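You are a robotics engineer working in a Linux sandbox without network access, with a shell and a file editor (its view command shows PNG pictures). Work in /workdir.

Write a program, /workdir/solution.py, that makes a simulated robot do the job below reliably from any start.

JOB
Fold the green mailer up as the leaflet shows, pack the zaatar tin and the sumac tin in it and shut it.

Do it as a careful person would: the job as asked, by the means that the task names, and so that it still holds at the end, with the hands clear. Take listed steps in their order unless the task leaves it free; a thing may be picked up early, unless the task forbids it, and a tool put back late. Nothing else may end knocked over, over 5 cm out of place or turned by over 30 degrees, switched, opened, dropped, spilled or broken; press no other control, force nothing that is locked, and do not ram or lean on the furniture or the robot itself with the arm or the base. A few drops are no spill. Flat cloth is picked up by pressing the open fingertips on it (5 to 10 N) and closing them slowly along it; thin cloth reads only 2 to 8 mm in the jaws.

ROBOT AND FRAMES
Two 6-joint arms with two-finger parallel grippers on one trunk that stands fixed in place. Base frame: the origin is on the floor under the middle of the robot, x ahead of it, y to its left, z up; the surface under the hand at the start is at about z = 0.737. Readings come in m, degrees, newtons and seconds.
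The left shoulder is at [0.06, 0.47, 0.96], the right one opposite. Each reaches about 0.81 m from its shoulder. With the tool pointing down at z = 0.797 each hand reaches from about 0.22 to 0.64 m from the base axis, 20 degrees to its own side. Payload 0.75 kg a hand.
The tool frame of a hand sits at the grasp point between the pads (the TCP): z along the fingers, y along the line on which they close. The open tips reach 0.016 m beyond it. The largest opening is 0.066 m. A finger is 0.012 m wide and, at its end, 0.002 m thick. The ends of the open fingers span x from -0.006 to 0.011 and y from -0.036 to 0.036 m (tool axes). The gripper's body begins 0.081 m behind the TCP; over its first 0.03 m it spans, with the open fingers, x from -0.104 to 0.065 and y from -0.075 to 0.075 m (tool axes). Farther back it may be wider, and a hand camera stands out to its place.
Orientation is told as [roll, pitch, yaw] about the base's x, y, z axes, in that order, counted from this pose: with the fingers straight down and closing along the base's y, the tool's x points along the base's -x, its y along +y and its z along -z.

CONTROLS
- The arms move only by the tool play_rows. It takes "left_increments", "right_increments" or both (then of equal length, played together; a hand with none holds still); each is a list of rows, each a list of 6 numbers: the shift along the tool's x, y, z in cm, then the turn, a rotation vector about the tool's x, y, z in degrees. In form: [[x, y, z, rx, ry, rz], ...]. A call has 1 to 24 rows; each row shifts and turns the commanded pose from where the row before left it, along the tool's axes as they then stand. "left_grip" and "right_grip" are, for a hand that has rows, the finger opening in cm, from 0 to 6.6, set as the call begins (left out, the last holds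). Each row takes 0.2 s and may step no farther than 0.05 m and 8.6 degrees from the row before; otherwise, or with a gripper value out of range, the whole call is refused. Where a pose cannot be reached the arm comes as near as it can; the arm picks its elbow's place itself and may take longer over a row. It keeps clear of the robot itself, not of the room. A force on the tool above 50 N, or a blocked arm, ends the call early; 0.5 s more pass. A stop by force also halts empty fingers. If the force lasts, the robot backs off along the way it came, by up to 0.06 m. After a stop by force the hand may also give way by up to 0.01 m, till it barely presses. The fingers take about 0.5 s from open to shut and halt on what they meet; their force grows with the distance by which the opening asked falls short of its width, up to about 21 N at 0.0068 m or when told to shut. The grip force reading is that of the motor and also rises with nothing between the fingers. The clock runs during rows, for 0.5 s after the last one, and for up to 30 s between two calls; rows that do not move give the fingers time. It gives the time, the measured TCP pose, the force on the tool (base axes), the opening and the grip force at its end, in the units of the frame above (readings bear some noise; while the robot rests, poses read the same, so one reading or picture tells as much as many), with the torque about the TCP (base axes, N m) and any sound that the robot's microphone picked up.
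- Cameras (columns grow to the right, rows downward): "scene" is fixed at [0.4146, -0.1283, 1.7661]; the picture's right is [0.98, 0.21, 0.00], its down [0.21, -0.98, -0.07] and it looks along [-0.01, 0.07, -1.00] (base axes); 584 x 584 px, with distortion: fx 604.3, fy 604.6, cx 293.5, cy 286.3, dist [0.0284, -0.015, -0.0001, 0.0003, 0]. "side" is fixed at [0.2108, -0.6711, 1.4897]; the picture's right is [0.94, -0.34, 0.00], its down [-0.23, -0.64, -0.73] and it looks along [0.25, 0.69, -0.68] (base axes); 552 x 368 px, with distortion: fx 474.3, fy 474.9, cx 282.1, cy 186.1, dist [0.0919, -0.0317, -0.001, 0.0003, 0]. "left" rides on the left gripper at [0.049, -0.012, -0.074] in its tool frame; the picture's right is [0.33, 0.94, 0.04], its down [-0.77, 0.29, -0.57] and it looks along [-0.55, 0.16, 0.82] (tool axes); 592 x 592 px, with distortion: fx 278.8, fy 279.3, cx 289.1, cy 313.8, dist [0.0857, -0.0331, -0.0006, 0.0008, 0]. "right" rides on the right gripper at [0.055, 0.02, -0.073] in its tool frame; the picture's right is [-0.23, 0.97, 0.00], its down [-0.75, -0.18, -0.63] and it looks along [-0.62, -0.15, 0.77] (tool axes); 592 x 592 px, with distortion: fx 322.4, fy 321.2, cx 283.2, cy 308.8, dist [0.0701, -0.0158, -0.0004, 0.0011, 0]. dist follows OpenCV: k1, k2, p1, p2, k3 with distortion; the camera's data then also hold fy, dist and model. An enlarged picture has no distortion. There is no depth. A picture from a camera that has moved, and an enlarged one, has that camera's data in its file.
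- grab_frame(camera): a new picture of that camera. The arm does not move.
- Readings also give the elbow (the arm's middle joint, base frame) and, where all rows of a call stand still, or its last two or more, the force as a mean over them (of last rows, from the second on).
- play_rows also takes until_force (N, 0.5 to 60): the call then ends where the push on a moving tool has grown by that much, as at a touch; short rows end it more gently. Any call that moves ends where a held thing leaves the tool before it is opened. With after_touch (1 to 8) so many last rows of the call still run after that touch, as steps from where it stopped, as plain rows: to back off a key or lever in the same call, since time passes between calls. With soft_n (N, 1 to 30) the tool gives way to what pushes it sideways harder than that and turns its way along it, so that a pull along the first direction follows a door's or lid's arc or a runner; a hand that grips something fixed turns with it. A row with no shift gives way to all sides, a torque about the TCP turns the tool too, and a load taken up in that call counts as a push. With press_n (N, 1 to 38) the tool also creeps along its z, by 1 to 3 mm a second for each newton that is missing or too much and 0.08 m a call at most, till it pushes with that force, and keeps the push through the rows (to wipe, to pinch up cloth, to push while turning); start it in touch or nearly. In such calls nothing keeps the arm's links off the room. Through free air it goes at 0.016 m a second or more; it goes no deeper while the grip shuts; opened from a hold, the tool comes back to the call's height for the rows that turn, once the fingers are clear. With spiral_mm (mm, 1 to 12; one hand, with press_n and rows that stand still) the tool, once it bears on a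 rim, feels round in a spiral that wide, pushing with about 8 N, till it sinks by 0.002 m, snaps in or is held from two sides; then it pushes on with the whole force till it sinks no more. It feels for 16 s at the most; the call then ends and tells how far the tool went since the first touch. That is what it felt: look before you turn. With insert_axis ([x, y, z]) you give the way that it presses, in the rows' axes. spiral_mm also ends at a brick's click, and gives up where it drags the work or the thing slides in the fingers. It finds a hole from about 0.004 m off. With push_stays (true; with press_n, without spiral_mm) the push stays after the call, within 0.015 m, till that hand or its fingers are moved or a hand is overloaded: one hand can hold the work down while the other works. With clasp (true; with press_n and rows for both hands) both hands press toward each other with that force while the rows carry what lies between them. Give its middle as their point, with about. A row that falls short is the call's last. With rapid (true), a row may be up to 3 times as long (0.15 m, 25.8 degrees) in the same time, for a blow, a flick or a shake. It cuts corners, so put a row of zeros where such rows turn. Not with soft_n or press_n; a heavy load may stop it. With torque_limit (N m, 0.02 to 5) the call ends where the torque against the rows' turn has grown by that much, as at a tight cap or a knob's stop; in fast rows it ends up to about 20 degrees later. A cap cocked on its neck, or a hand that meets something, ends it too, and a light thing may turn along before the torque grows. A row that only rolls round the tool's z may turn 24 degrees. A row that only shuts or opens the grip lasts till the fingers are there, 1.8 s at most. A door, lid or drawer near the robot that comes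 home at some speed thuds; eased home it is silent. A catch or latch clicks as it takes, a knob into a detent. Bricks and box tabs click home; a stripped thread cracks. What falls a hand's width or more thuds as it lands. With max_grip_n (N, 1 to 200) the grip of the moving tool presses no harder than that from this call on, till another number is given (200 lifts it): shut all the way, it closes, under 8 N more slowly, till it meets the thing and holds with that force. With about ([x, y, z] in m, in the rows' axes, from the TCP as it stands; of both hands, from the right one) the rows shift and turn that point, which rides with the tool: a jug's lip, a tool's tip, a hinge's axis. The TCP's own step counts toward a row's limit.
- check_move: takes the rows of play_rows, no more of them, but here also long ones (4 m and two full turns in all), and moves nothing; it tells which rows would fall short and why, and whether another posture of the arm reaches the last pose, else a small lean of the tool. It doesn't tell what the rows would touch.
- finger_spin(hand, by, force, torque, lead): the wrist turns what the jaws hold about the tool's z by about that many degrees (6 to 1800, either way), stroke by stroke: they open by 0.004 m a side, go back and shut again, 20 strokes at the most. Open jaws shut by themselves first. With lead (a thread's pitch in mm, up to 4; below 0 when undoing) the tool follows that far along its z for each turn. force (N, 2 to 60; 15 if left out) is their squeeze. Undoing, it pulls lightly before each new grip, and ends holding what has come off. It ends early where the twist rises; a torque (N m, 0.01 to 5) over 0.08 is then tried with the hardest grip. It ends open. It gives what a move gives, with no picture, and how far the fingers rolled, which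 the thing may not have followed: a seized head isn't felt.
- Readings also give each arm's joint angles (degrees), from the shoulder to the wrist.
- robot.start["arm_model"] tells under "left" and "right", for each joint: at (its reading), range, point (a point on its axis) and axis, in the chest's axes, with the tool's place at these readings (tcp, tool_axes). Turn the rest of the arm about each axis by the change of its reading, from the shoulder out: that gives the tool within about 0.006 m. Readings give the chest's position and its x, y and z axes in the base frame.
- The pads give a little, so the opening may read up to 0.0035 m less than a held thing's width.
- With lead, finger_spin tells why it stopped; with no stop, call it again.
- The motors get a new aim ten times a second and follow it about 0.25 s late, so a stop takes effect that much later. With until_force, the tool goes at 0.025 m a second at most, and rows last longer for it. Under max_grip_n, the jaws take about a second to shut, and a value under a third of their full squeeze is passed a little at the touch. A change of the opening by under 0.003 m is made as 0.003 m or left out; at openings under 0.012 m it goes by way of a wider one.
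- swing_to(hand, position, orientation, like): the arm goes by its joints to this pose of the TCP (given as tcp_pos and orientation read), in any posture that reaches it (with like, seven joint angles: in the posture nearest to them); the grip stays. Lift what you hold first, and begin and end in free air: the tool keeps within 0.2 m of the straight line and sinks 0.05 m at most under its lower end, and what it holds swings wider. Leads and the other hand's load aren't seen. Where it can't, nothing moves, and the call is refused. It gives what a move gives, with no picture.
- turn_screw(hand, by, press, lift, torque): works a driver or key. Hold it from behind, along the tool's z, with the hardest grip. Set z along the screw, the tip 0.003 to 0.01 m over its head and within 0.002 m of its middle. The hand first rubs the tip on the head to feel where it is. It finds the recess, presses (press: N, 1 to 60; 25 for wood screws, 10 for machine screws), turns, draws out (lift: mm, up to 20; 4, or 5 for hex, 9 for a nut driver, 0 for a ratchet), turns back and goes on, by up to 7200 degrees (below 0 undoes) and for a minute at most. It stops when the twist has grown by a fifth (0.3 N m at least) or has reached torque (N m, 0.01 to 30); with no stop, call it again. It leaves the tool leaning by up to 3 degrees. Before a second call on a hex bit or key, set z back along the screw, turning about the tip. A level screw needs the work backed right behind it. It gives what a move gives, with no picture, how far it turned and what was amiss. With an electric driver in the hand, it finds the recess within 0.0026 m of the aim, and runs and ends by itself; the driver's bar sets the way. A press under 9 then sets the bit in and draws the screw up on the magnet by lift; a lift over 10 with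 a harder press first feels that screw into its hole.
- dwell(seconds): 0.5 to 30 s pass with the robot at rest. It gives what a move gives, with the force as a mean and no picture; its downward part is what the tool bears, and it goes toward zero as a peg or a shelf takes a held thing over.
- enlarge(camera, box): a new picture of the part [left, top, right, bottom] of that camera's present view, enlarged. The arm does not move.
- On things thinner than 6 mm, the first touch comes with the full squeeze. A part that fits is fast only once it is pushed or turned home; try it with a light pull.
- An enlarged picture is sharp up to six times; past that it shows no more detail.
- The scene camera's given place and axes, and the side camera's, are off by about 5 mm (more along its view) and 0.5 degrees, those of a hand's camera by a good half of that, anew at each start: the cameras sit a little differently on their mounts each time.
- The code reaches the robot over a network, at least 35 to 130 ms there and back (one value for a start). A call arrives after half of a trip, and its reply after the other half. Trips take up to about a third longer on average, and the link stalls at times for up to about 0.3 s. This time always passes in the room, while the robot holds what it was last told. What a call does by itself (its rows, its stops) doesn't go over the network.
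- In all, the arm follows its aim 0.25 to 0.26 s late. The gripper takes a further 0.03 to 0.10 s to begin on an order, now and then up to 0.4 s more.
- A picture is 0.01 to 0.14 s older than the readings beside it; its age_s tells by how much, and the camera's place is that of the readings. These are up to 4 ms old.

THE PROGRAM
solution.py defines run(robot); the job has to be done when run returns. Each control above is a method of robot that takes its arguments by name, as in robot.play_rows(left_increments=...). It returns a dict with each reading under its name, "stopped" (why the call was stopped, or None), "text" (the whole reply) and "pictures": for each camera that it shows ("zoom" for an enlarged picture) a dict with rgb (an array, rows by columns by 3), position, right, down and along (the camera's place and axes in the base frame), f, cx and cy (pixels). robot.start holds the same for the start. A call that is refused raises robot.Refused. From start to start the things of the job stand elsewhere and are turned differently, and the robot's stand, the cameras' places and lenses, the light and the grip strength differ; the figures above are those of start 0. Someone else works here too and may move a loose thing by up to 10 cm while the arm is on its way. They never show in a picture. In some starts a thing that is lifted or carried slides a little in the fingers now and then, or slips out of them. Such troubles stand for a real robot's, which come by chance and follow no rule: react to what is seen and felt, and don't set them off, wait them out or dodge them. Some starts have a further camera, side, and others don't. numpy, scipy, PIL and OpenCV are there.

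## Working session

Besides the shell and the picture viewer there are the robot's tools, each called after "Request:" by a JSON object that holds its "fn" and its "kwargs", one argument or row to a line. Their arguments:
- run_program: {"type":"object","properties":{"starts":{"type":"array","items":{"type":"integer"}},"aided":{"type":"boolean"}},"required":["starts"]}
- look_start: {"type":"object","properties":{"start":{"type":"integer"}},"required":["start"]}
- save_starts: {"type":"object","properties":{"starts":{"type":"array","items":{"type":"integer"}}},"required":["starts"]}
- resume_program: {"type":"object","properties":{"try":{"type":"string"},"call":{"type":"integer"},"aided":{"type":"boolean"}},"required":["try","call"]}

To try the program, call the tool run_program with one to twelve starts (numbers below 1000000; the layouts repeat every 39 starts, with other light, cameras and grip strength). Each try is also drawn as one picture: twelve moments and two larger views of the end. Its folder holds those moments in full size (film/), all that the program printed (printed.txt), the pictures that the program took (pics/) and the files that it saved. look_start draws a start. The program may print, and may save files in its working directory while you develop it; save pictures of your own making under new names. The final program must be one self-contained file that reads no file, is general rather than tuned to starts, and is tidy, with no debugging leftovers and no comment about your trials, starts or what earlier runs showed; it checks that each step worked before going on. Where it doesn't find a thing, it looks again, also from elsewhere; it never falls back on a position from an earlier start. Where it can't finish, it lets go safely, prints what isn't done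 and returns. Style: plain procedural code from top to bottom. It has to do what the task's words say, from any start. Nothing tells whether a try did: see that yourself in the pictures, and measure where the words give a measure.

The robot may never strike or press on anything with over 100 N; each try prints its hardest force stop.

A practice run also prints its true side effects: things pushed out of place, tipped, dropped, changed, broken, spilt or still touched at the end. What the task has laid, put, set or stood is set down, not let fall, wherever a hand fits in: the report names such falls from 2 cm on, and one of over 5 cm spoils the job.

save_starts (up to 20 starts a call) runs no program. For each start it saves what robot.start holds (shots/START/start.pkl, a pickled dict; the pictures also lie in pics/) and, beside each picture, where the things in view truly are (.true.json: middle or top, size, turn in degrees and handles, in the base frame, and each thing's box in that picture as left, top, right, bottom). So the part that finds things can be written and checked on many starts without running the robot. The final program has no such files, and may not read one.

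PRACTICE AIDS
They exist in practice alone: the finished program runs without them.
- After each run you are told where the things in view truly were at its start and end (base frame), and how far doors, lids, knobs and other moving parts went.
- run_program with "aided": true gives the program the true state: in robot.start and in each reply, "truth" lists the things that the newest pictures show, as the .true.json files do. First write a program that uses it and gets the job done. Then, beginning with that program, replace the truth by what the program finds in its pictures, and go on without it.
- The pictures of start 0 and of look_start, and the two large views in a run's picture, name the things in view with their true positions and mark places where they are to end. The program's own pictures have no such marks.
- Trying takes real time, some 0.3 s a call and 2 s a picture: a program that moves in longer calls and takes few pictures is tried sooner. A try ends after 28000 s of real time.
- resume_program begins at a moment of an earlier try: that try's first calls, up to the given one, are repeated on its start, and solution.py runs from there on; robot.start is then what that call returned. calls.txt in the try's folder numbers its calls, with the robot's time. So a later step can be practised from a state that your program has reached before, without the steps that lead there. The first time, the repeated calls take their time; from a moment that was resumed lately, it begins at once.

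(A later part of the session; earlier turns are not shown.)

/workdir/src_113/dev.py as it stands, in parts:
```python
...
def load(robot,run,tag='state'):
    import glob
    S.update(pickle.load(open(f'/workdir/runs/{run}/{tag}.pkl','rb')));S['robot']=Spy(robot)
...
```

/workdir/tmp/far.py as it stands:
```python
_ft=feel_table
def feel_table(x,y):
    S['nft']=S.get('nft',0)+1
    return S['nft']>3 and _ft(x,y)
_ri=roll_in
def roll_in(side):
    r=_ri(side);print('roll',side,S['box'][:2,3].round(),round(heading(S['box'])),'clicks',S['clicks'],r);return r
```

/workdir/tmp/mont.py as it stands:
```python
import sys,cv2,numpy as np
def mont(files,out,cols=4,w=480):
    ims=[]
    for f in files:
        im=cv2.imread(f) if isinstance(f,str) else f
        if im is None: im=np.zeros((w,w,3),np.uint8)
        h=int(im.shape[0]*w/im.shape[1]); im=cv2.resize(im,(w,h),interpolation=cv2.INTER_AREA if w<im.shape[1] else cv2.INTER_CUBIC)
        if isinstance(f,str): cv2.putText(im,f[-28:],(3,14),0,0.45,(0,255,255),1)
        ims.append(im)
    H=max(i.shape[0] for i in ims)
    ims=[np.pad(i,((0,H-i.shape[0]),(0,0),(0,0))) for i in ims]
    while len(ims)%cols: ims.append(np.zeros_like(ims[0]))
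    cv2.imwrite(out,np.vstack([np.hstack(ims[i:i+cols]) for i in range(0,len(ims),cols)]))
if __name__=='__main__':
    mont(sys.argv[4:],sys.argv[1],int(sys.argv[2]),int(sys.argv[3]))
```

```bash
cd /workdir && grep -n "def stage" -A16 src/dev.py; grep -n "^OPT" src/dev.py; sh b.sh "" tmp/far.py; grep -n "OPT.update" solution.py
```

```text
90:def stage(robot,n):
91-    """OPT: run (state to load), first, last, set"""
92-    if n==0: S['robot']=Spy(robot);S['side']='side' in robot.start.get('pictures',{})
93-    if n<OPT.get('first',0) or n>OPT.get('last',99): return False
94-    if n==OPT.get('first',0):
95-        if 'run' in OPT: load(robot,OPT['run'],OPT.get('tag',f's{n}'))
96-        S.update(zs=0,verbose=0,fails=0,fine=None);S.update(OPT.get('set',{}))
97-    else: save(f's{n}')
98-    return True
99-_play=play
100-def play(commands,grip,**o):
101-    """S['fine']=(function name, rows): play in pieces and show each"""
102-    import inspect
103-    n=S.get('fine')
104-    if not n or n[0] not in [f.function for f in inspect.stack()]: return _play(commands,grip,**o)
105-    k=max(map(len,commands.values()))
106-    if k<n[2]: return _play(commands,grip,**o),show(('p',k,here(n[3])[:3,3].round().astype(int).tolist()),[n[3]])
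89:OPT={}
1993:OPT.update()
```

Request:
{"fn": "run_program", "kwargs": {
  "starts": [267,301,302,303,304]
}}

```text
start 267: the program ran to its end; ended at 185 s after 205 calls; force stops 0; side effects: tin board was pushed out of place; picture: runs/116_start267/film.png
truly, at the start (base frame, m): green mailer middle [0.305, -0.34, 0.747], turned -100.0 degrees; zaatar tin middle [0.368, 0.038, 0.771], turned 174.0 degrees; green mailer inside top [0.309, -0.341, 0.748], turned -100.0 degrees; sumac tin middle [0.367, -0.05, 0.771], turned -137.0 degrees; narrow beech board middle [0.377, -0.019, 0.751], turned 164.0 degrees; green mailer left inner wall middle [0.337, -0.161, 0.747], turned to 0.0 degrees (shut 90.0, open 0.0); green mailer left wall top middle [0.332, -0.191, 0.747], turned to 0.0 degrees (shut 90.0, open 0.0); green mailer left front ear middle [0.241, -0.211, 0.747], turned to -0.0 degrees (shut 90.0, open 0.0); green mailer left outer wall middle [0.326, -0.221, 0.747], turned to -0.0 degrees (shut 90.0, open 0.0); green mailer right outer wall middle [0.284, -0.459, 0.747], turned to -0.0 degrees (shut 90.0, open 0.0); green mailer left back ear middle [0.409, -0.241, 0.747], turned to 0.0 degrees (shut 90.0, open 0.0); green mailer front wall middle [0.22, -0.325, 0.747], turned to 0.0 degrees (shut 90.0, open 0.0); green mailer right wall top middle [0.278, -0.49, 0.747], turned to 0.0 degrees (shut 90.0, open 0.0); green mailer right front ear middle [0.201, -0.439, 0.747], turned to -0.0 degrees (shut 90.0, open 0.0); green mailer back wall middle [0.39, -0.355, 0.747], turned to -0.0 degrees (shut 90.0, open 0.0); green mailer right back ear middle [0.368, -0.469, 0.747], turned to 0.0 degrees (shut 90.0, open 0.0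)
truly, at the end (base frame, m): green mailer middle [0.313, -0.172, 0.747], turned -91.0 degrees; zaatar tin middle [0.368, 0.269, 0.771], turned 178.0 degrees; green mailer inside top [0.317, -0.172, 0.748], turned -91.0 degrees; sumac tin middle [0.373, 0.181, 0.771], turned -133.0 degrees; green mailer left outer wall middle [0.315, -0.051, 0.747], turned to 0.0 degrees (shut 90.0, open 0.0); green mailer left front ear middle [0.23, -0.055, 0.747], turned to 0.0 degrees (shut 90.0, open 0.0); green mailer left wall top middle [0.316, -0.02, 0.747], turned to -0.1 degrees (shut 90.0, open 0.0); green mailer front wall middle [0.227, -0.171, 0.747], turned to 0.0 degrees (shut 90.0, open 0.0); green mailer left inner wall middle [0.316, 0.01, 0.747], turned to 0.1 degrees (shut 90.0, open 0.0); green mailer left back ear middle [0.4, -0.057, 0.747], turned to 0.0 degrees (shut 90.0, open 0.0); green mailer back wall middle [0.4, -0.173, 0.747], turned to -0.0 degrees (shut 90.0, open 0.0); green mailer left lid wing middle [0.488, -0.072, 0.747], turned to 0.0 degrees (shut 90.0, open 0.0); green mailer right outer wall middle [0.311, -0.293, 0.747], turned to -0.0 degrees (shut 90.0, open 0.0); green mailer right front ear middle [0.226, -0.286, 0.747], turned to 0.0 degrees (shut 90.0, open 0.0); green mailer lid middle [0.485, -0.175, 0.747], turned to 0.0 degrees (shut 90.0, open 0.0); green mailer right back ear middle [0.397, -0.289, 0.747], turned to 0.1 degrees (shut 90.0, open 0.0)
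truly, parts that move: green mailer left inner wall turns from 90 (shut) to 0 (open) degrees: 0 at the start, 0 to 0.1 on the way, 0.1 at the end; green mailer left wall top turns from 90 (shut) to 0 (open) degrees: 0 at the start, -0.1 to 0 on the way, -0.1 at the end; green mailer left front ear turns from 90 (shut) to 0 (open) degrees: -0 at the start, -0 to -0 on the way, 0 at the end; green mailer left outer wall turns from 90 (shut) to 0 (open) degrees: -0 at the start, -0 to -0 on the way, 0 at the end; green mailer right outer wall turns from 90 (shut) to 0 (open) degrees: -0 at the start, -0 to -0 on the way, -0 at the end; green mailer left back ear turns from 90 (shut) to 0 (open) degrees: 0 at the start, 0 to 0 on the way, 0 at the end; green mailer front wall turns from 90 (shut) to 0 (open) degrees: 0 at the start, 0 to 0 on the way, 0 at the end; green mailer right wall top turns from 90 (shut) to 0 (open) degrees: 0 at the start, 0 to 0.1 on the way, 0.1 at the end
FAIL t 138.4 the left arm does not reach calibrate:1061 reachable:150
Beginning the step anew: the left arm does not reach.
FAIL t 160.7 the left arm does not reach calibrate:1061 reachable:150
Beginning the step anew: the left arm does not reach.
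FAIL t 182.9 the left arm does not reach calibrate:1061 reachable:150
Stopped: the left arm does not reach. Not done: truing the arms, lifting the back wall
The hands could not be taken clear.

start 301: the program ran to its end; ended at 1248 s after 1071 calls; force stops 0; side effects: none; picture: runs/116_start301/film.png
truly, at the start (base frame, m): green mailer middle [0.297, -0.265, 0.74], turned -78.0 degrees; zaatar tin middle [0.413, -0.004, 0.763], turned 159.0 degrees; green mailer inside top [0.301, -0.264, 0.741], turned -78.0 degrees; sumac tin middle [0.344, -0.005, 0.763], turned 97.0 degrees; green mailer left inner wall middle [0.259, -0.087, 0.74], turned to 0.0 degrees (shut 90.0, open 0.0); narrow beech board middle [0.387, 0.0, 0.743], turned -97.0 degrees; green mailer left wall top middle [0.266, -0.116, 0.74], turned to 0.0 degrees (shut 90.0, open 0.0); green mailer left outer wall middle [0.272, -0.146, 0.74], turned to -0.0 degrees (shut 90.0, open 0.0); green mailer left back ear middle [0.357, -0.134, 0.74], turned to 0.0 degrees (shut 90.0, open 0.0); green mailer left front ear middle [0.19, -0.169, 0.74], turned to -0.0 degrees (shut 90.0, open 0.0); green mailer left lid wing middle [0.445, -0.129, 0.74], turned to 0.0 degrees (shut 90.0, open 0.0); green mailer back wall middle [0.382, -0.247, 0.74], turned to -0.0 degrees (shut 90.0, open 0.0); green mailer right inner wall middle [0.335, -0.443, 0.74], turned to 0.0 degrees (shut 90.0, open 0.0); green mailer right wall top middle [0.328, -0.413, 0.74], turned to 0.0 degrees (shut 90.0, open 0.0); green mailer right back ear middle [0.404, -0.361, 0.74], turned to 0.0 degrees (shut 90.0, open 0.0); green mailer right outer wall middle [0.322, -0.383, 0.74], turned to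 -0.0 degrees (shut 90.0, open 0.0)
truly, at the end (base frame, m): green mailer middle [0.36, -0.207, 0.74], turned -94.0 degrees; zaatar tin middle [0.371, -0.238, 0.756], turned 128.0 degrees; green mailer inside top [0.364, -0.208, 0.741], turned -94.0 degrees; sumac tin middle [0.376, -0.154, 0.756], turned 34.0 degrees; green mailer right wall top middle [0.354, -0.297, 0.795], turned to 84.6 degrees (shut 90.0, open 0.0); green mailer right lid wing middle [0.354, -0.29, 0.773], turned to 88.8 degrees (shut 90.0, open 0.0); green mailer right outer wall middle [0.354, -0.301, 0.768], turned to 89.5 degrees (shut 90.0, open 0.0); green mailer right inner wall middle [0.354, -0.294, 0.769], turned to 94.7 degrees (shut 90.0, open 0.0); green mailer right front ear middle [0.321, -0.295, 0.766], turned to 89.5 degrees (shut 90.0, open 0.0); green mailer right back ear middle [0.386, -0.3, 0.766], turned to 89.5 degrees (shut 90.0, open 0.0); green mailer lid middle [0.361, -0.207, 0.793], turned to 91.1 degrees (shut 90.0, open 0.0); green mailer front wall middle [0.301, -0.203, 0.767], turned to 89.3 degrees (shut 90.0, open 0.0); green mailer tuck flap middle [0.304, -0.203, 0.766], turned to 88.4 degrees (shut 90.0, open 0.0); green mailer back wall middle [0.419, -0.211, 0.768], turned to 91.1 degrees (shut 90.0, open 0.0); green mailer left wall top middle [0.367, -0.117, 0.795], turned to 93.5 degrees (shut 90.0, open 0.0); green mailer left lid wing middle [0.366, -0.125, 0.773], turned to 88.8 degrees (shut 90.0, open 0.0)
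truly, parts that move: green mailer left inner wall turns from 90 (shut) to 0 (open) degrees: 0 at the start, 0 to 110 on the way, 85.8 at the end; green mailer left wall top turns from 90 (shut) to 0 (open) degrees: 0 at the start, -0.4 to 94.9 on the way, 93.5 at the end; green mailer left outer wall turns from 90 (shut) to 0 (open) degrees: -0 at the start, -1 to 90.5 on the way, 89.5 at the end; green mailer left back ear turns from 90 (shut) to 0 (open) degrees: 0 at the start, -1.4 to 161.2 on the way, 89.5 at the end; green mailer left front ear turns from 90 (shut) to 0 (open) degrees: -0 at the start, -0 to 172 on the way, 89.5 at the end; green mailer left lid wing turns from 90 (shut) to 0 (open) degrees: 0 at the start, -0.4 to 102.3 on the way, 88.8 at the end; green mailer back wall turns from 90 (shut) to 0 (open) degrees: -0 at the start, -0 to 92.3 on the way, 91.1 at the end; green mailer right inner wall turns from 90 (shut) to 0 (open) degrees: 0 at the start, 0 to 109.8 on the way, 94.7 at the end
roll -1 [ 396. -102.] 1 clicks 2 True
roll 1 [ 394. -106.] 1 clicks 2 True

start 302: the program ran to its end; ended at 1212 s after 1031 calls; force stops 0; side effects: none; picture: runs/116_start302/film.png
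truly, at the start (base frame, m): green mailer middle [0.263, -0.263, 0.735], turned -83.0 degrees; zaatar tin middle [0.393, 0.093, 0.758], turned 111.0 degrees; green mailer inside top [0.267, -0.262, 0.736], turned -83.0 degrees; sumac tin middle [0.301, 0.092, 0.758], turned -4.0 degrees; narrow beech board middle [0.337, 0.112, 0.738], turned -81.0 degrees; green mailer left inner wall middle [0.241, -0.082, 0.735], turned to 0.0 degrees (shut 90.0, open 0.0); green mailer right inner wall middle [0.285, -0.444, 0.735], turned to 0.0 degrees (shut 90.0, open 0.0); green mailer right back ear middle [0.361, -0.368, 0.735], turned to 0.0 degrees (shut 90.0, open 0.0); green mailer right wall top middle [0.281, -0.414, 0.735], turned to 0.0 degrees (shut 90.0, open 0.0); green mailer left wall top middle [0.245, -0.112, 0.735], turned to 0.0 degrees (shut 90.0, open 0.0); green mailer right outer wall middle [0.277, -0.383, 0.735], turned to -0.0 degrees (shut 90.0, open 0.0); green mailer right lid wing middle [0.447, -0.344, 0.735], turned to 0.0 degrees (shut 90.0, open 0.0); green mailer left back ear middle [0.334, -0.138, 0.735], turned to 0.0 degrees (shut 90.0, open 0.0); green mailer left outer wall middle [0.248, -0.143, 0.735], turned to -0.0 degrees (shut 90.0, open 0.0); green mailer right front ear middle [0.192, -0.388, 0.735], turned to -0.0 degrees (shut 90.0, open 0.0); green mailer left lid wing middle [0.422, -0.141, 0.735], turned to 0.0 degrees (shut 90.0, open 0.0)
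truly, at the end (base frame, m): green mailer middle [0.388, -0.098, 0.735], turned -93.0 degrees; zaatar tin middle [0.392, -0.125, 0.751], turned 48.0 degrees; green mailer inside top [0.392, -0.099, 0.736], turned -93.0 degrees; sumac tin middle [0.397, -0.051, 0.751], turned -72.0 degrees; green mailer right wall top middle [0.384, -0.189, 0.79], turned to 90.6 degrees (shut 90.0, open 0.0); green mailer right outer wall middle [0.384, -0.192, 0.763], turned to 89.5 degrees (shut 90.0, open 0.0); green mailer right front ear middle [0.351, -0.187, 0.761], turned to 89.5 degrees (shut 90.0, open 0.0); green mailer right lid wing middle [0.384, -0.181, 0.767], turned to 88.8 degrees (shut 90.0, open 0.0); green mailer right inner wall middle [0.384, -0.185, 0.763], turned to 88.7 degrees (shut 90.0, open 0.0); green mailer right back ear middle [0.416, -0.19, 0.761], turned to 89.5 degrees (shut 90.0, open 0.0); green mailer lid middle [0.389, -0.098, 0.788], turned to 91.5 degrees (shut 90.0, open 0.0); green mailer front wall middle [0.329, -0.096, 0.762], turned to 89.3 degrees (shut 90.0, open 0.0); green mailer tuck flap middle [0.332, -0.096, 0.761], turned to 88.0 degrees (shut 90.0, open 0.0); narrow beech board middle [0.353, 0.115, 0.738], turned -81.0 degrees; green mailer back wall middle [0.447, -0.101, 0.763], turned to 90.8 degrees (shut 90.0, open 0.0); green mailer left wall top middle [0.393, -0.008, 0.79], turned to 93.7 degrees (shut 90.0, open 0.0)
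truly, parts that move: green mailer left inner wall turns from 90 (shut) to 0 (open) degrees: 0 at the start, 0 to 108.9 on the way, 85.6 at the end; green mailer right inner wall turns from 90 (shut) to 0 (open) degrees: 0 at the start, 0 to 107.6 on the way, 88.7 at the end; green mailer right back ear turns from 90 (shut) to 0 (open) degrees: 0 at the start, -1.2 to 170.8 on the way, 89.5 at the end; green mailer right wall top turns from 90 (shut) to 0 (open) degrees: 0 at the start, -0.5 to 91.9 on the way, 90.6 at the end; green mailer left wall top turns from 90 (shut) to 0 (open) degrees: 0 at the start, -0.4 to 99.8 on the way, 93.7 at the end; green mailer right outer wall turns from 90 (shut) to 0 (open) degrees: -0 at the start, -0.1 to 94.4 on the way, 89.5 at the end; green mailer right lid wing turns from 90 (shut) to 0 (open) degrees: 0 at the start, 0 to 99.9 on the way, 88.8 at the end; green mailer left back ear turns from 90 (shut) to 0 (open) degrees: 0 at the start, -2.1 to 164.7 on the way, 89.5 at the end
roll -1 [ 388. -120.] 3 clicks 2 True
roll 1 [ 387. -123.] 5 clicks 2 True

start 303: the program ran to its end; ended at 1335 s after 1158 calls; force stops 0; side effects: none; picture: runs/116_start303/film.png
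truly, at the start (base frame, m): green mailer middle [0.329, -0.273, 0.736], turned -103.0 degrees; zaatar tin middle [0.321, 0.085, 0.76], turned -26.0 degrees; green mailer inside top [0.333, -0.274, 0.738], turned -103.0 degrees; sumac tin middle [0.425, 0.053, 0.76], turned 80.0 degrees; green mailer right outer wall middle [0.302, -0.391, 0.736], turned to -0.0 degrees (shut 90.0, open 0.0); green mailer right wall top middle [0.295, -0.421, 0.736], turned to 0.0 degrees (shut 90.0, open 0.0); green mailer right back ear middle [0.387, -0.405, 0.736], turned to 0.0 degrees (shut 90.0, open 0.0); green mailer right inner wall middle [0.289, -0.451, 0.736], turned to 0.0 degrees (shut 90.0, open 0.0); green mailer right front ear middle [0.22, -0.367, 0.736], turned to -0.0 degrees (shut 90.0, open 0.0); green mailer back wall middle [0.414, -0.293, 0.736], turned to -0.0 degrees (shut 90.0, open 0.0); green mailer front wall middle [0.245, -0.254, 0.736], turned to 0.0 degrees (shut 90.0, open 0.0); green mailer right lid wing middle [0.475, -0.411, 0.736], turned to 0.0 degrees (shut 90.0, open 0.0); narrow beech board middle [0.369, 0.089, 0.74], turned -105.0 degrees; green mailer left inner wall middle [0.37, -0.096, 0.736], turned to 0.0 degrees (shut 90.0, open 0.0); green mailer lid middle [0.497, -0.312, 0.736], turned to -0.0 degrees (shut 90.0, open 0.0); green mailer left wall top middle [0.363, -0.125, 0.736], turned to 0.0 degrees (shut 90.0, open 0.0)
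truly, at the end (base frame, m): green mailer middle [0.353, -0.131, 0.736], turned -90.0 degrees; zaatar tin middle [0.368, -0.177, 0.753], turned -83.0 degrees; sumac tin middle [0.374, -0.09, 0.753], turned 18.0 degrees; green mailer right wall top middle [0.353, -0.221, 0.791], turned to 90.2 degrees (shut 90.0, open 0.0); green mailer right outer wall middle [0.353, -0.224, 0.764], turned to 89.5 degrees (shut 90.0, open 0.0); green mailer right lid wing middle [0.353, -0.213, 0.769], turned to 88.8 degrees (shut 90.0, open 0.0); green mailer right inner wall middle [0.353, -0.217, 0.764], turned to 89.0 degrees (shut 90.0, open 0.0); green mailer lid middle [0.353, -0.131, 0.789], turned to 91.0 degrees (shut 90.0, open 0.0); green mailer front wall middle [0.294, -0.131, 0.764], turned to 89.2 degrees (shut 90.0, open 0.0); green mailer tuck flap middle [0.297, -0.131, 0.763], turned to 88.6 degrees (shut 90.0, open 0.0); green mailer back wall middle [0.411, -0.131, 0.764], turned to 91.2 degrees (shut 90.0, open 0.0); narrow beech board middle [0.37, 0.085, 0.74], turned -105.0 degrees; green mailer left wall top middle [0.353, -0.041, 0.791], turned to 92.4 degrees (shut 90.0, open 0.0); green mailer left lid wing middle [0.352, -0.048, 0.769], turned to 88.8 degrees (shut 90.0, open 0.0); green mailer left inner wall middle [0.353, -0.045, 0.764], turned to 86.8 degrees (shut 90.0, open 0.0); green mailer left front ear middle [0.319, -0.041, 0.763], turned to 89.5 degrees (shut 90.0, open 0.0)
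truly, parts that move: green mailer right outer wall turns from 90 (shut) to 0 (open) degrees: -0 at the start, -0 to 94.4 on the way, 89.5 at the end; green mailer right wall top turns from 90 (shut) to 0 (open) degrees: 0 at the start, -0.2 to 91.5 on the way, 90.2 at the end; green mailer right back ear turns from 90 (shut) to 0 (open) degrees: 0 at the start, -1.4 to 160.5 on the way, 89.5 at the end; green mailer right inner wall turns from 90 (shut) to 0 (open) degrees: 0 at the start, 0 to 104.4 on the way, 89 at the end; green mailer right front ear turns from 90 (shut) to 0 (open) degrees: -0 at the start, -0 to 172 on the way, 89.5 at the end; green mailer back wall turns from 90 (shut) to 0 (open) degrees: -0 at the start, -0 to 92.3 on the way, 91.2 at the end; green mailer front wall turns from 90 (shut) to 0 (open) degrees: 0 at the start, 0 to 90.6 on the way, 89.2 at the end; green mailer right lid wing turns from 90 (shut) to 0 (open) degrees: 0 at the start, -1.3 to 100.3 on the way, 88.8 at the end
roll -1 [ 396. -111.] 0 clicks 2 True
FAIL t 834.4 the side wall fell back lift_side_wall:1694
Beginning the step anew: the side wall fell back.
roll 1 [ 393. -121.] 4 clicks 2 True

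start 304: the program ran to its end; ended at 1150 s after 963 calls; force stops 0; side effects: tin board was pushed out of place; picture: runs/116_start304/film.png
truly, at the start (base frame, m): green mailer middle [0.277, -0.259, 0.751], turned -91.0 degrees; zaatar tin middle [0.427, -0.012, 0.773], turned -162.0 degrees; green mailer inside top [0.281, -0.259, 0.753], turned -91.0 degrees; sumac tin middle [0.329, 0.06, 0.773], turned 98.0 degrees; narrow beech board middle [0.372, 0.028, 0.754], turned -104.0 degrees; green mailer left inner wall middle [0.282, -0.076, 0.751], turned to 0.0 degrees (shut 90.0, open 0.0); green mailer right back ear middle [0.359, -0.377, 0.751], turned to 0.0 degrees (shut 90.0, open 0.0); green mailer left wall top middle [0.281, -0.107, 0.751], turned to 0.0 degrees (shut 90.0, open 0.0); green mailer right lid wing middle [0.447, -0.365, 0.751], turned to 0.0 degrees (shut 90.0, open 0.0); green mailer right outer wall middle [0.274, -0.379, 0.751], turned to -0.0 degrees (shut 90.0, open 0.0); green mailer left back ear middle [0.365, -0.145, 0.751], turned to 0.0 degrees (shut 90.0, open 0.0); green mailer right wall top middle [0.273, -0.41, 0.751], turned to 0.0 degrees (shut 90.0, open 0.0); green mailer left outer wall middle [0.28, -0.138, 0.751], turned to -0.0 degrees (shut 90.0, open 0.0); green mailer right inner wall middle [0.272, -0.441, 0.751], turned to 0.0 degrees (shut 90.0, open 0.0); green mailer back wall middle [0.364, -0.261, 0.751], turned to -0.0 degrees (shut 90.0, open 0.0); green mailer lid middle [0.448, -0.263, 0.751], turned to -0.0 degrees (shut 90.0, open 0.0)
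truly, at the end (base frame, m): green mailer middle [0.242, -0.076, 0.751], turned -86.0 degrees; zaatar tin middle [0.38, -0.029, 0.763], turned 136.0 degrees; green mailer inside top [0.246, -0.075, 0.753], turned -86.0 degrees; sumac tin middle [0.351, 0.248, 0.773], turned 94.0 degrees; green mailer left lid wing middle [0.27, 0.029, 0.861], turned to -1.2 degrees (shut 90.0, open 0.0); green mailer tuck flap middle [0.246, -0.075, 0.934], turned to 0.7 degrees (shut 90.0, open 0.0); green mailer left wall top middle [0.235, 0.014, 0.806], turned to 87.8 degrees (shut 90.0, open 0.0); green mailer right lid wing middle [0.286, -0.175, 0.861], turned to -1.4 degrees (shut 90.0, open 0.0); green mailer lid middle [0.278, -0.073, 0.859], turned to 21.9 degrees (shut 90.0, open 0.0); green mailer left outer wall middle [0.235, 0.018, 0.779], turned to 89.5 degrees (shut 90.0, open 0.0); green mailer left inner wall middle [0.235, 0.01, 0.779], turned to 91.5 degrees (shut 90.0, open 0.0); green mailer left front ear middle [0.202, 0.012, 0.777], turned to 89.5 degrees (shut 90.0, open 0.0); green mailer left back ear middle [0.268, 0.017, 0.777], turned to 89.5 degrees (shut 90.0, open 0.0); green mailer right wall top middle [0.249, -0.166, 0.806], turned to 86.4 degrees (shut 90.0, open 0.0); green mailer right inner wall middle [0.249, -0.162, 0.78], turned to 92.8 degrees (shut 90.0, open 0.0); green mailer right outer wall middle [0.249, -0.169, 0.779], turned to 89.5 degrees (shut 90.0, open 0.0)
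truly, parts that move: green mailer left inner wall turns from 90 (shut) to 0 (open) degrees: 0 at the start, 0 to 110.5 on the way, 91.5 at the end; green mailer right back ear turns from 90 (shut) to 0 (open) degrees: 0 at the start, -1.4 to 166.9 on the way, 89.5 at the end; green mailer left wall top turns from 90 (shut) to 0 (open) degrees: 0 at the start, -0.3 to 93.3 on the way, 87.8 at the end; green mailer right lid wing turns from 90 (shut) to 0 (open) degrees: 0 at the start, -1.4 to 6.1 on the way, -1.4 at the end; green mailer right outer wall turns from 90 (shut) to 0 (open) degrees: -0 at the start, -0 to 90.5 on the way, 89.5 at the end; green mailer left back ear turns from 90 (shut) to 0 (open) degrees: 0 at the start, -1.4 to 161.5 on the way, 89.5 at the end; green mailer right wall top turns from 90 (shut) to 0 (open) degrees: 0 at the start, -0.2 to 87.2 on the way, 86.4 at the end; green mailer left outer wall turns from 90 (shut) to 0 (open) degrees: -0 at the start, -0.1 to 90.5 on the way, 89.5 at the end
roll -1 [ 398. -114.] 3 clicks 2 True
roll 1 [ 396. -119.] 3 clicks 2 True
FAIL t 1079.8 the zaatar tin stands beside the mailer pack:1744
Beginning the step anew: the zaatar tin stands beside the mailer.
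FAIL t 1106.3 right hand would fall short: row 6 (row 6: the arm would meet the robot's body; short by 0.013 m and 0.0 degre pack:1739 keep_centred:1735 centre_box:1725 keep_front:1668 hold_front:1247
Beginning the step anew: right hand would fall short: row 6 (row 6: the arm would meet the robot's body; short by 0.013 m and 0.0 degrees; no clear posture reaches the last pose from here).
FAIL t 1145.2 right hand would fall short: row 1, 2, 3, 4, 5, 6 (row 1: the arm would meet the robot's body; short by 0.007  pack:1739 keep_centred:1735 centre_box:1725 keep_front:1668 hold_front:1248 pinch:1202
Stopped: right hand would fall short: row 1, 2, 3, 4, 5, 6 (row 1: the arm would meet the robot's body; short by 0.007 m and 2.0 degrees; no clear posture reaches the last pose from here). Not done: packing the zaatar tin, packing the sumac tin
```

```bash
cd /workdir && sed -n 1,125p src/f_shut.py; ls runs/116_start304/ | tr '\n' ' ' | cut -c1-900; ls runs/116_start304/pics/*.png | tail -22 | xargs -n1 basename | tr '\n' ' '
```

```text
# ---------------------------------------------------------------- packing and shutting

def carry(side, goal):
    """The hand that holds the mailer slides it to goal (base frame)."""
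    way = difference(S["box"], goal)
    move({side: [twist(way * part) @ aimed(side) for part in np.linspace(0, 1, 5)]}, 12, force={side: (0, 0, -2)})
    S["box"] = goal


def grasping(top, turn=0):
    """The left hand round a tin whose top is there (mailer's frame)."""
    return level((*top, turn)) @ tool((2, 0, -17), 15, 180, 180)


def take_tin(name):
    """Grips a tin where its neighbour and the trunk leave room. Gives the hand's pose."""
    top, other = (apply(np.linalg.inv(S["box"]), S["tins"][which]) for which in (name, TINS[name == TINS[0]]))

    def ease(turn):
        T = grasping(top, turn)
        fingers = apply(T, [(x, y, -12) for x in (-10, 10) for y in (-40, 40)])
        room = min(np.linalg.norm((fingers - other)[:, :2], axis=1).min() - 29, 20)
        return room - abs(turn - 60) / 20 - 100 * (not all(in_reach(1, S["box"] @ shifted(T, z=z)) for z in (0, 70)))

    turn = max(range(0, 281, 10), key=ease)
    work(1, [shifted(grasping(top, turn), z=z) for z in (70, 45)], 35, 66, rest=2)
    seen = ring_middle(hand_picture(1), S["tins"][name])
    log('tin', name, turn, None if seen is None else seen - S["tins"][name])  # DEV
    check(seen is not None and np.linalg.norm(seen - S["tins"][name]) < 8, f"the {name} tin has been moved")
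    pick = grasping(apply(np.linalg.inv(S["box"]), seen), turn)
    work(1, [shifted(pick, z=38), shifted(pick, z=26)], 6)
    show('above', [1])  # DEV
    pick = shifted(pick, *0.7 * (aimed(1) - here(1))[:2, 3])
    work(1, shifted(pick, z=6), 6)
    show('at', [1])  # DEV
    check(here(1)[2, 3] < pick[2, 3] + 12, f"a finger has come down on the {name} tin")
    work(1, pick, 6)
    work(1, pick, grip=0, rest=4)
    show(('grip', opening(1)), [1])  # DEV
    check(opening(1) > 42, f"the fingers missed the {name} tin")
    return pick


def set_tin_down(place):
    work(1, shifted(place, z=8), 6, rest=0)
    down = touch_down({1: shifted(place, z=2)}, 8)[1]
    show(('down', opening(1)), [1])  # DEV
    check(opening(1) > 42, "the tin slipped out of the fingers")
    work(1, down, grip=min(66, opening(1) + 9), rest=3)
    work(1, [back_off(down, 25), back_off(down, 110)], 12, rest=2)


def pack_tin(name):
    """Takes a tin from where it stands, carries it low and sets it down in the mailer's free half."""
    other = S["tins"][TINS[name == TINS[0]]]
    taken = apply(np.linalg.inv(S["box"]), other)[1] if in_mailer(other) else 33
    top = np.array([6, np.clip(taken - np.copysign(70, taken), -48, 48), CARD / 2 + TIN])
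    pick, place = take_tin(name), grasping(top)
    beside = shifted(place, -25, 150 - top[1])
    past_wing = [shifted(pick, z=40), shifted(beside, 0, np.clip(pick[1, 3] - 150, 0, 110), 45)]
    try:
        work(1, past_wing + [shifted(beside, z=45)], 20, rest=0)
        check(opening(1) > 42, "the tin slipped out of the fingers")
        work(1, [shifted(beside, 0, -10, 74), shifted(place, -20, 40 - top[1], 74), shifted(place, -4, 0, 30)], 20)
    except Failed:
        if opening(1) > 42:
            work(1, [shifted(T, z=30) for T in (here(1), *past_wing[::-1], pick)], 20)
            set_tin_down(pick)
        raise
    show(('over', opening(1)), [1])  # DEV
    S["tins"][name] = apply(S["box"], top)
    set_tin_down(place)
    seen = ring_middle(hand_picture(1), S["tins"][name])
    log('set', None if seen is None else seen - S["tins"][name])  # DEV
    check(seen is not None, f"the {name} tin does not stand where it was set down")


def fold_wings():
    """Both hands fold the wings in, and lower the lid till the side walls keep them.

    The right hand keeps its wing pinched and carries the lid; the left one makes room and only leans a pad on its wing.
    """
    name, angles = ("wing", 1), dict(S["angles"])

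    def at(side, wing, lid=0, rise=None, gap=CARD):
        hinge, slant = crease(name, {**angles, "lid": lid}), -62 if side > 0 else -78
        return mirrored(pad(hinge, wing, (28, -82, -CARD / 2), rise or wing, slant, gap) @ pose((6, 0, 0)), side)

    def leaning(lid):
        return shifted(at(1, 98, rise=42, gap=22), *(at(1, 98, lid) - at(1, 98))[:3, 3])

    start = {side: angles["wing", side] for side in HAND}
    for distances, step, grip, rest in (((90, 35), 35, 38, 0), ((0,), 8, 38, 1), ((0,), 8, 0, 4)):
        move({side: [back_off(at(side, start[side], angles["lid"]), d) for d in distances] for side in HAND},
             step, dict.fromkeys(HAND, grip), rest=rest)
    zshow(('pinch', opening(1), opening(-1)), 0)  # DEV
    check(min(map(opening, HAND)) > 0.8, "the fingers missed a wing")
    for left, right in ((45, 35), (102, 35), (58, 58), (46, 98)):
        goal = {1: left, -1: right}
        move({side: [at(side, a) for a in np.linspace(start[side], goal[side], 7)[1:]] for side in HAND},
             force=dict.fromkeys(HAND, (0, 0, -4)), rest=0)
        start = goal
    zshow((left, right), 0)  # DEV
    move({1: leaning(0), -1: at(-1, 98)}, 6, {1: 22}, {1: (0, -3, -1), -1: (0, 0, -8)})
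    zshow('fork', 0)  # DEV
    lids = np.linspace(0, 36, 9)
    move({1: [leaning(lid) for lid in lids], -1: [at(-1, 98, lid) for lid in lids]}, 6,
         force={1: (0, -3, -1), -1: (-1, 0, -9)})
    zshow(36, 0)  # DEV
    away = [shifted(leaning(36), y=8), shifted(back_off(leaning(36), 20), y=25), shifted(on_lid(50), 0, 110, 40)]
    work(1, away, 15, rest=0)
    last = at(-1, 90, 50)
    move({-1: [at(-1, 92, 43), last]}, 6, force={-1: (0, 0, -6)}, rest=0)
    work(1, [shifted(on_lid(50), 10, 0, 30), on_lid(48)], 15, 0, rest=0)
    work(1, on_lid(50), force=(-1, 0, -4))
    move({-1: last}, grip={-1: 16}, rest=2)
    zshow('open', 0)  # DEV
    move({-1: [back_off(last, 26), shifted(back_off(last, 26), y=-45), shifted(last, 0, -100, 60)]}, 12, rest=0)
    work(1, [on_lid(lid) for lid in (56, 62, 68)], 8, force=(0, 0, -7))
    zshow('down', 1)  # DEV
    work(1, [on_lid(lid) for lid in (62, 56, 52)], 8, force=(0, 0, -2))


def on_lid(lid):
    return tool(apply(panel("lid", {"back": 90, "lid": lid}), (70, 35, -CARD)), 20, 90, 90)
calls.txt film film.png log.txt look01.pkl look02.pkl look03.pkl look04.pkl look05.pkl look06.pkl look07.pkl look08.pkl look09.pkl look10.pkl look11.pkl look12.pkl look13.pkl look14.pkl look15.pkl look16.pkl look17.pkl look18.pkl look19.pkl look20.pkl look21.pkl look22.pkl look23.pkl look24.pkl look25.pkl look26.pkl look27.pkl look28.pkl look29.pkl look30.pkl look31.pkl look32.pkl look33.pkl look34.pkl look35.pkl look36.pkl look37.pkl look38.pkl look39.pkl look40.pkl look41.pkl look42.pkl look43.pkl look44.pkl look45.pkl look46.pkl pics printed.txt s1.pkl s10.pkl s11.pkl s12.pkl s2.pkl s3.pkl s4.pkl s5.pkl s6.pkl s7.pkl s8.pkl s9.pkl solution.py 
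857_left.png 895_left.png 898_left.png 901_left.png 915_right.png 920_left.png 923_left.png 926_left.png 929_left.png 954_left.png 957_left.png 960_left.png 964_left.png 967_left.png 970_left.png 971_side.png 972_zoom.png 979_left.png 982_left.png 985_right.png 988_right.png 992_zoom.png 
```

```bash
cd /workdir && cat sec.sh; tail -40 runs/116_start304/log.txt | cut -c1-220
```

```text
# sec.sh RUN FROM TO starts...
r=$1;a=$2;b=$3;shift 3
for s in "$@"; do echo == $s; awk "/saved s$a /{p=1;next} /saved s$b /{p=0} p" runs/${r}_start$s/log.txt | grep -v '^SOUND' | sed 's/stops so far.*//' | cut -c1-${W:-150} | head -${N:-99}; done
(12, np.float64(62.8)) Le[-13,-6,-4]F[-5,7,12] 
(24, np.float64(57.0)) Le[-13,-2,-8]F[-2,4,21] 
(32, np.float64(56.2)) Le[-13,0,-6]F[0,-1,32] 
(39, np.float64(56.2)) Le[-13,0,-5]F[3,-3,40] 
L35 outerL=50? topL=46? innerL=44? 66
level Le[-3,-3,1]F[-4,11,1] 
(40, 40) Le[-2,0,-4]F[-6,13,2] 
(40, 40) Le[-2,1,-3]F[0,1,4] 
(32, 31) Le[-1,0,0]F[7,-15,-1] 
(24, 25) Le[1,-2,4]F[5,-7,-1] 
(16, 17) Le[0,-3,4]F[1,0,0] 
('shut', 8.4) Le[0,-1,1]F[4,-4,-2] 
(16, 0, 8.4, 15) Le[0,-1,1]F[9,-12,7] 
SOUND {'heard': 'click, click'}
(27, 0, 8.8, -1) Le[-8,1,-15]F[7,-10,15]  heard: click, click
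up Le[1,-3,2]F[-1,-1,-5] 
pressed Le[-3,-1,-5]F[1,2,17] 
L36 outerL=86? topL=86? innerL=101? 63
saved s11 t 998.0
L37 41
L38 [-3, 7, -1] 58
saved s12 t 1024.2
L39 [1, -4, 0] 29
tin zaatar 60 [ 0.5 -0.5  0. ]
above Le[1,-2,1]F[0,0,3] 
at Le[1,-2,1]F[1,0,3] 
('grip', 53.6) Le[1,-1,1]F[2,-2,-1] 
('over', 53.6) Le[5,0,6]F[-5,13,5] 
('down', 53.6) Le[0,0,0]F[6,-9,-1] 
set [2.5 2.  0. ]
L40 [-55, -71, 15] 743
L41 lid=12? tuck=6? wingL=5? wingR=6? [-81, -7, -6] 1044
L42 lid=21? tuck=9? wingR=14? [17, -12, 1] 1490
FAIL t 1079.8 the zaatar tin stands beside the mailer pack:1744
L43 [2, 3, -1] 1164
L44 wingR=-0? [-12, 12, -9] 348
FAIL t 1106.3 right hand would fall short: row 6 (row 6: the arm would meet the robot's body; short by 0.013 m and 0.0 degre pack:1739 keep_centred:1735 centre_box:1725 keep_front:1668 hold_front:1247
L45 wingR=5? [3, -8, 5] 719
L46 wingL=13? [7, 10, -4] 551
FAIL t 1145.2 right hand would fall short: row 1, 2, 3, 4, 5, 6 (row 1: the arm would meet the robot's body; short by 0.007  pack:1739 keep_centred:1735 centre_box:1725 keep_front:1668 hold_front:1248 pinch:1202
```

```bash
cd /workdir && P=runs/116_start304/pics; python tmp/mont.py tmp/m.png 4 400 $P/920_left.png $P/923_left.png $P/926_left.png $P/929_left.png $P/954_left.png $P/957_left.png $P/967_left.png $P/972_zoom.png; grep -n "" runs/116_start304/calls.txt | sed -n 868,912p | cut -d: -f2 | grep -v check_move | tr '\n' ';'
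```

```text
869 1031.8 s play_rows;870 1031.9 s grab_frame;872 1036.2 s play_rows;873 1036.4 s grab_frame;875 1038.2 s play_rows;877 1040.1 s play_rows;879 1041.5 s play_rows;881 1043.3 s play_rows;883 1046.9 s play_rows;885 1050.5 s play_rows;887 1052.1 s play_rows;889 1053.1 s play_rows;891 1055.1 s play_rows;893 1056.1 s play_rows;895 1057.7 s play_rows;897 1061.1 s play_rows;898 1061.2 s grab_frame;900 1066.8 s play_rows;901 1066.9 s grab_frame;903 1070.7 s play_rows;904 1070.9 s grab_frame;906 1073.7 s play_rows;907 1073.9 s grab_frame;909 1076.9 s play_rows;910 1077.0 s grab_frame;912 1079.8 s play_rows;
```

View /workdir/tmp/m.png

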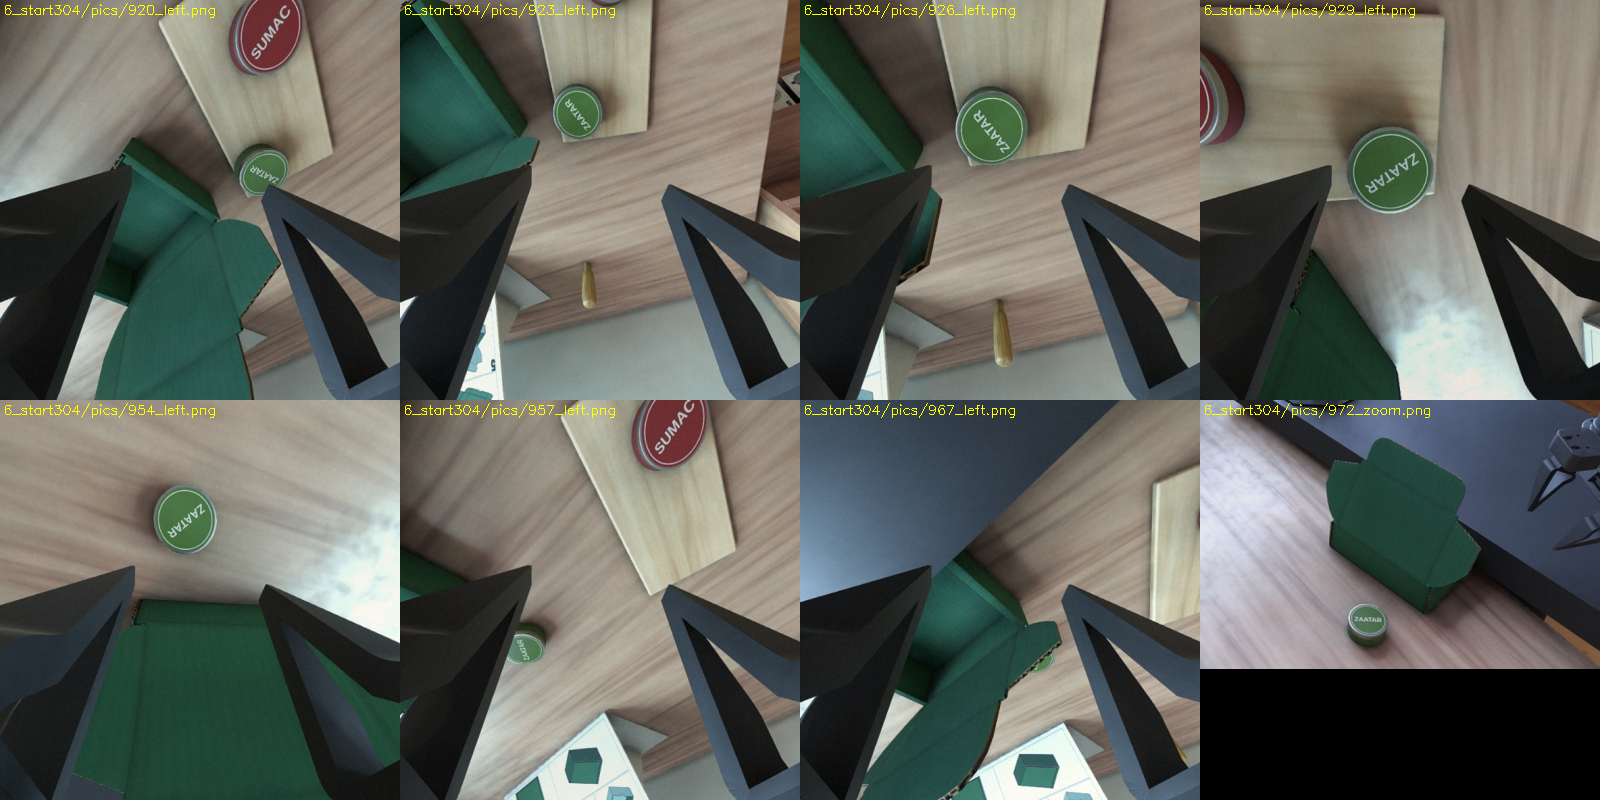

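```bash
cd /workdir && grep -l "has been moved" runs/*/printed.txt | tr '\n' ' '; echo; for f in runs/1[01]*/log.txt runs/9*/log.txt; do grep -HE "^L[0-9]+ .*\[-?[0-9]+, -?[0-9]+, -?[0-9]+\]" $f | python3 -c "
import sys,re
for l in sys.stdin:
    m=re.findall(r'\[(-?\d+), (-?\d+), (-?\d+)\]',l)[0];x,y,h=map(int,m)
    if (x*x+y*y)**.5>35: print(l.strip()[:130])
"; done | head -30; grep -h "^tin " runs/*/log.txt | python3 -c "
import sys,re
n=0
for l in sys.stdin:
    n+=1
    v=re.findall(r'-?\d+\.\d*',l)
    if not v or max(abs(float(a)) for a in v)>6: print(l.strip())
print(n)"
```

```text
runs/102_start19/log.txt:L38 lid=5/11 topL=90/95 innerL=90/85 wingL=6 wingR=13/1 ERR[ 34.6 -63.5  45.5]t4 [-48, -74, -2] 4251
runs/102_start19/log.txt:L39 lid=4/12 topL=90/95 innerL=90/85 wingL=-1/9 ERR[-3.7  0.   0.5]t0 [37, -61, 45] 506
runs/116_start304/log.txt:L40 [-55, -71, 15] 743
runs/116_start304/log.txt:L41 lid=12? tuck=6? wingL=5? wingR=6? [-81, -7, -6] 1044
119grep: runs/9*/log.txt: No such file or directory
```

```bash
cd /workdir && grep -n -B14 -A8 "^L38" runs/102_start19/log.txt | cut -c1-170; for f in runs/*/log.txt; do python3 - $f <<'E'
import sys,re
f=sys.argv[1]
for l in open(f):
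    if re.match(r'L\d+ ',l):
        m=re.findall(r'\[(-?\d+), (-?\d+), (-?\d+)\]',l)
        if m and (int(m[0][0])**2+int(m[0][1])**2)**.5>40: print(f[5:-8],l.strip()[:110])
E
done | head -20; python3 - <<'E'
import pickle,glob,numpy as np
for f in sorted(glob.glob('/workdir/runs/1*/s12.pkl')):
    S=pickle.load(open(f,'rb'))
    t=min(S['tins'].values(),key=lambda t:t[1])
    if t[1]<250: print(f[14:-8],t[:2].round(),S['box'][:2,3].round())
E
```

```text
120-above Le[-1,-2,-2]F[1,-1,2] box[-1,3,0,-1,0] back=89
121-at Le[-1,-1,-2]F[0,-1,3] 
122-('grip', 54.699999999999996) Le[1,-2,0]F[0,0,0] 
123-('over', 54.699999999999996) Le[-1,-2,-1]F[-5,12,0] 
124-('down', 54.699999999999996) Le[0,0,0]F[5,-6,4] box[-4,-1,0,1,0]
125-saved s13 t 916.1
126-L37 topL=90/80 innerL=90/99 innerR=90/86 ERR[-2.1  2.6 -0.4]t0 [-7, -8, 5] 64
127-tin sumac 60 [0.5 1.  0. ]
128-above Le[0,0,-3]F[-2,3,2] box[-2,3,0,0,0]
129-at Le[-1,-2,-2]F[0,-1,2] box[-2,1,0,0,0]
130-('grip', 54.699999999999996) Le[0,-2,-1]F[6,-3,-3] 
131-('over', 54.699999999999996) Le[-7,-25,37]F[-12,14,26] box[-39,-138,0,32,0] back=91 lid=7 wingL=2
132-('down', 54.699999999999996) Le[0,0,0]F[4,-6,3] box[-32,-140,0,35,0] back=90 lid=17 topL=95 innerL=85 wingL=8
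133-saved s14 t 952.4
134:L38 lid=5/11 topL=90/95 innerL=90/85 wingL=6 wingR=13/1 ERR[ 34.6 -63.5  45.5]t4 [-48, -74, -2] 4251
135-L39 lid=4/12 topL=90/95 innerL=90/85 wingL=-1/9 ERR[-3.7  0.   0.5]t0 [37, -61, 45] 506
136-L40 lid=11 topL=90/95 innerL=90/85 wingL=6 innerR=90/86 ERR[-3.  -2.6 -0.5]t0 [-1, 3, 1] 110
137-L41 topL=90/95 innerL=90/85 wingL=7 innerR=90/86 [-1, -4, 0] 127
138-('pinch', 2.0, 2.0) Le[-1,-3,2]F[3,-11,0] Re[-1,0,1]F[2,0,6] box[0,1,0,-1,0] lid=13 topL=94 wingL=2 wingR=-1
139-(46, 98) Le[-3,1,-3]F[4,-13,2] Re[-1,3,-2]F[6,5,0] box[-7,-1,17,1,15] lid=19 wingL=46 wingR=97
140-fork Le[1,-3,0]F[-5,15,-1] Re[-3,-2,-3]F[-1,-1,5] box[4,4,9,-4,7] lid=11 wingL=98 wingR=94
141-36 Le[1,-4,2]F[-4,13,0] Re[-5,-2,-7]F[3,1,5] box[10,6,6,-6,4] lid=39 wingL=106 wingR=91
142-open Le[-4,1,-2]F[6,-14,1] Re[1,0,0]F[-3,-2,3] box[-2,8,0,1,0] lid=48 wingL=87 wingR=87
078_start30 L55 lid=39/3 tuck=73 topL=90/95 innerL=90/84 topR=90/95 innerR=90/84 ERR[-68.3  81.4  -5.5]t0 [12, -40, 3] 465
078_start30 L56 lid=32/2 tuck=101/76 topL=90/95 innerL=90/84 wingL=64/48 topR=90/95 ERR[-73.9  -1.1   1.9]t0 [13, 63, -11]
078_start30 L57 lid=4 tuck=120/77 topL=90/95 innerL=90/84 topR=90/95 [-68, 9, -1] 1899
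090_start21 L40 lid=92/44 topL=90/93 innerL=90/86 wingL=88/-7 topR=90/95 innerR=90/85 wingR=88/-4 ERR[ 1.1 -4.7 -1. ]t0 [-
090_start21 L48 lid=55 tuck=76 topL=90/95 wingL=81/-12 topR=90/94 innerR=90/85 wingR=56/-8 ERR[-2.2  2.8  0.4]t0 [35, -21,
090_start25 L40 lid=50 tuck=-1/-18 topL=90/86 wingL=88 topR=90/94 innerR=90/85 wingR=-0 [-34, -39, -14] 944
102_start19 L38 lid=5/11 topL=90/95 innerL=90/85 wingL=6 wingR=13/1 ERR[ 34.6 -63.5  45.5]t4 [-48, -74, -2] 4251
102_start19 L39 lid=4/12 topL=90/95 innerL=90/85 wingL=-1/9 ERR[-3.7  0.   0.5]t0 [37, -61, 45] 506
116_start304 L40 [-55, -71, 15] 743
116_start304 L41 lid=12? tuck=6? wingL=5? wingR=6? [-81, -7, -6] 1044
116_start301 [348. 211.] [381.   5.]
116_start302 [392. 190.] [380.   0.]
116_start303 [424. 215.] [372.  12.]
116_start304 [444. 176.] [372.   7.]
```

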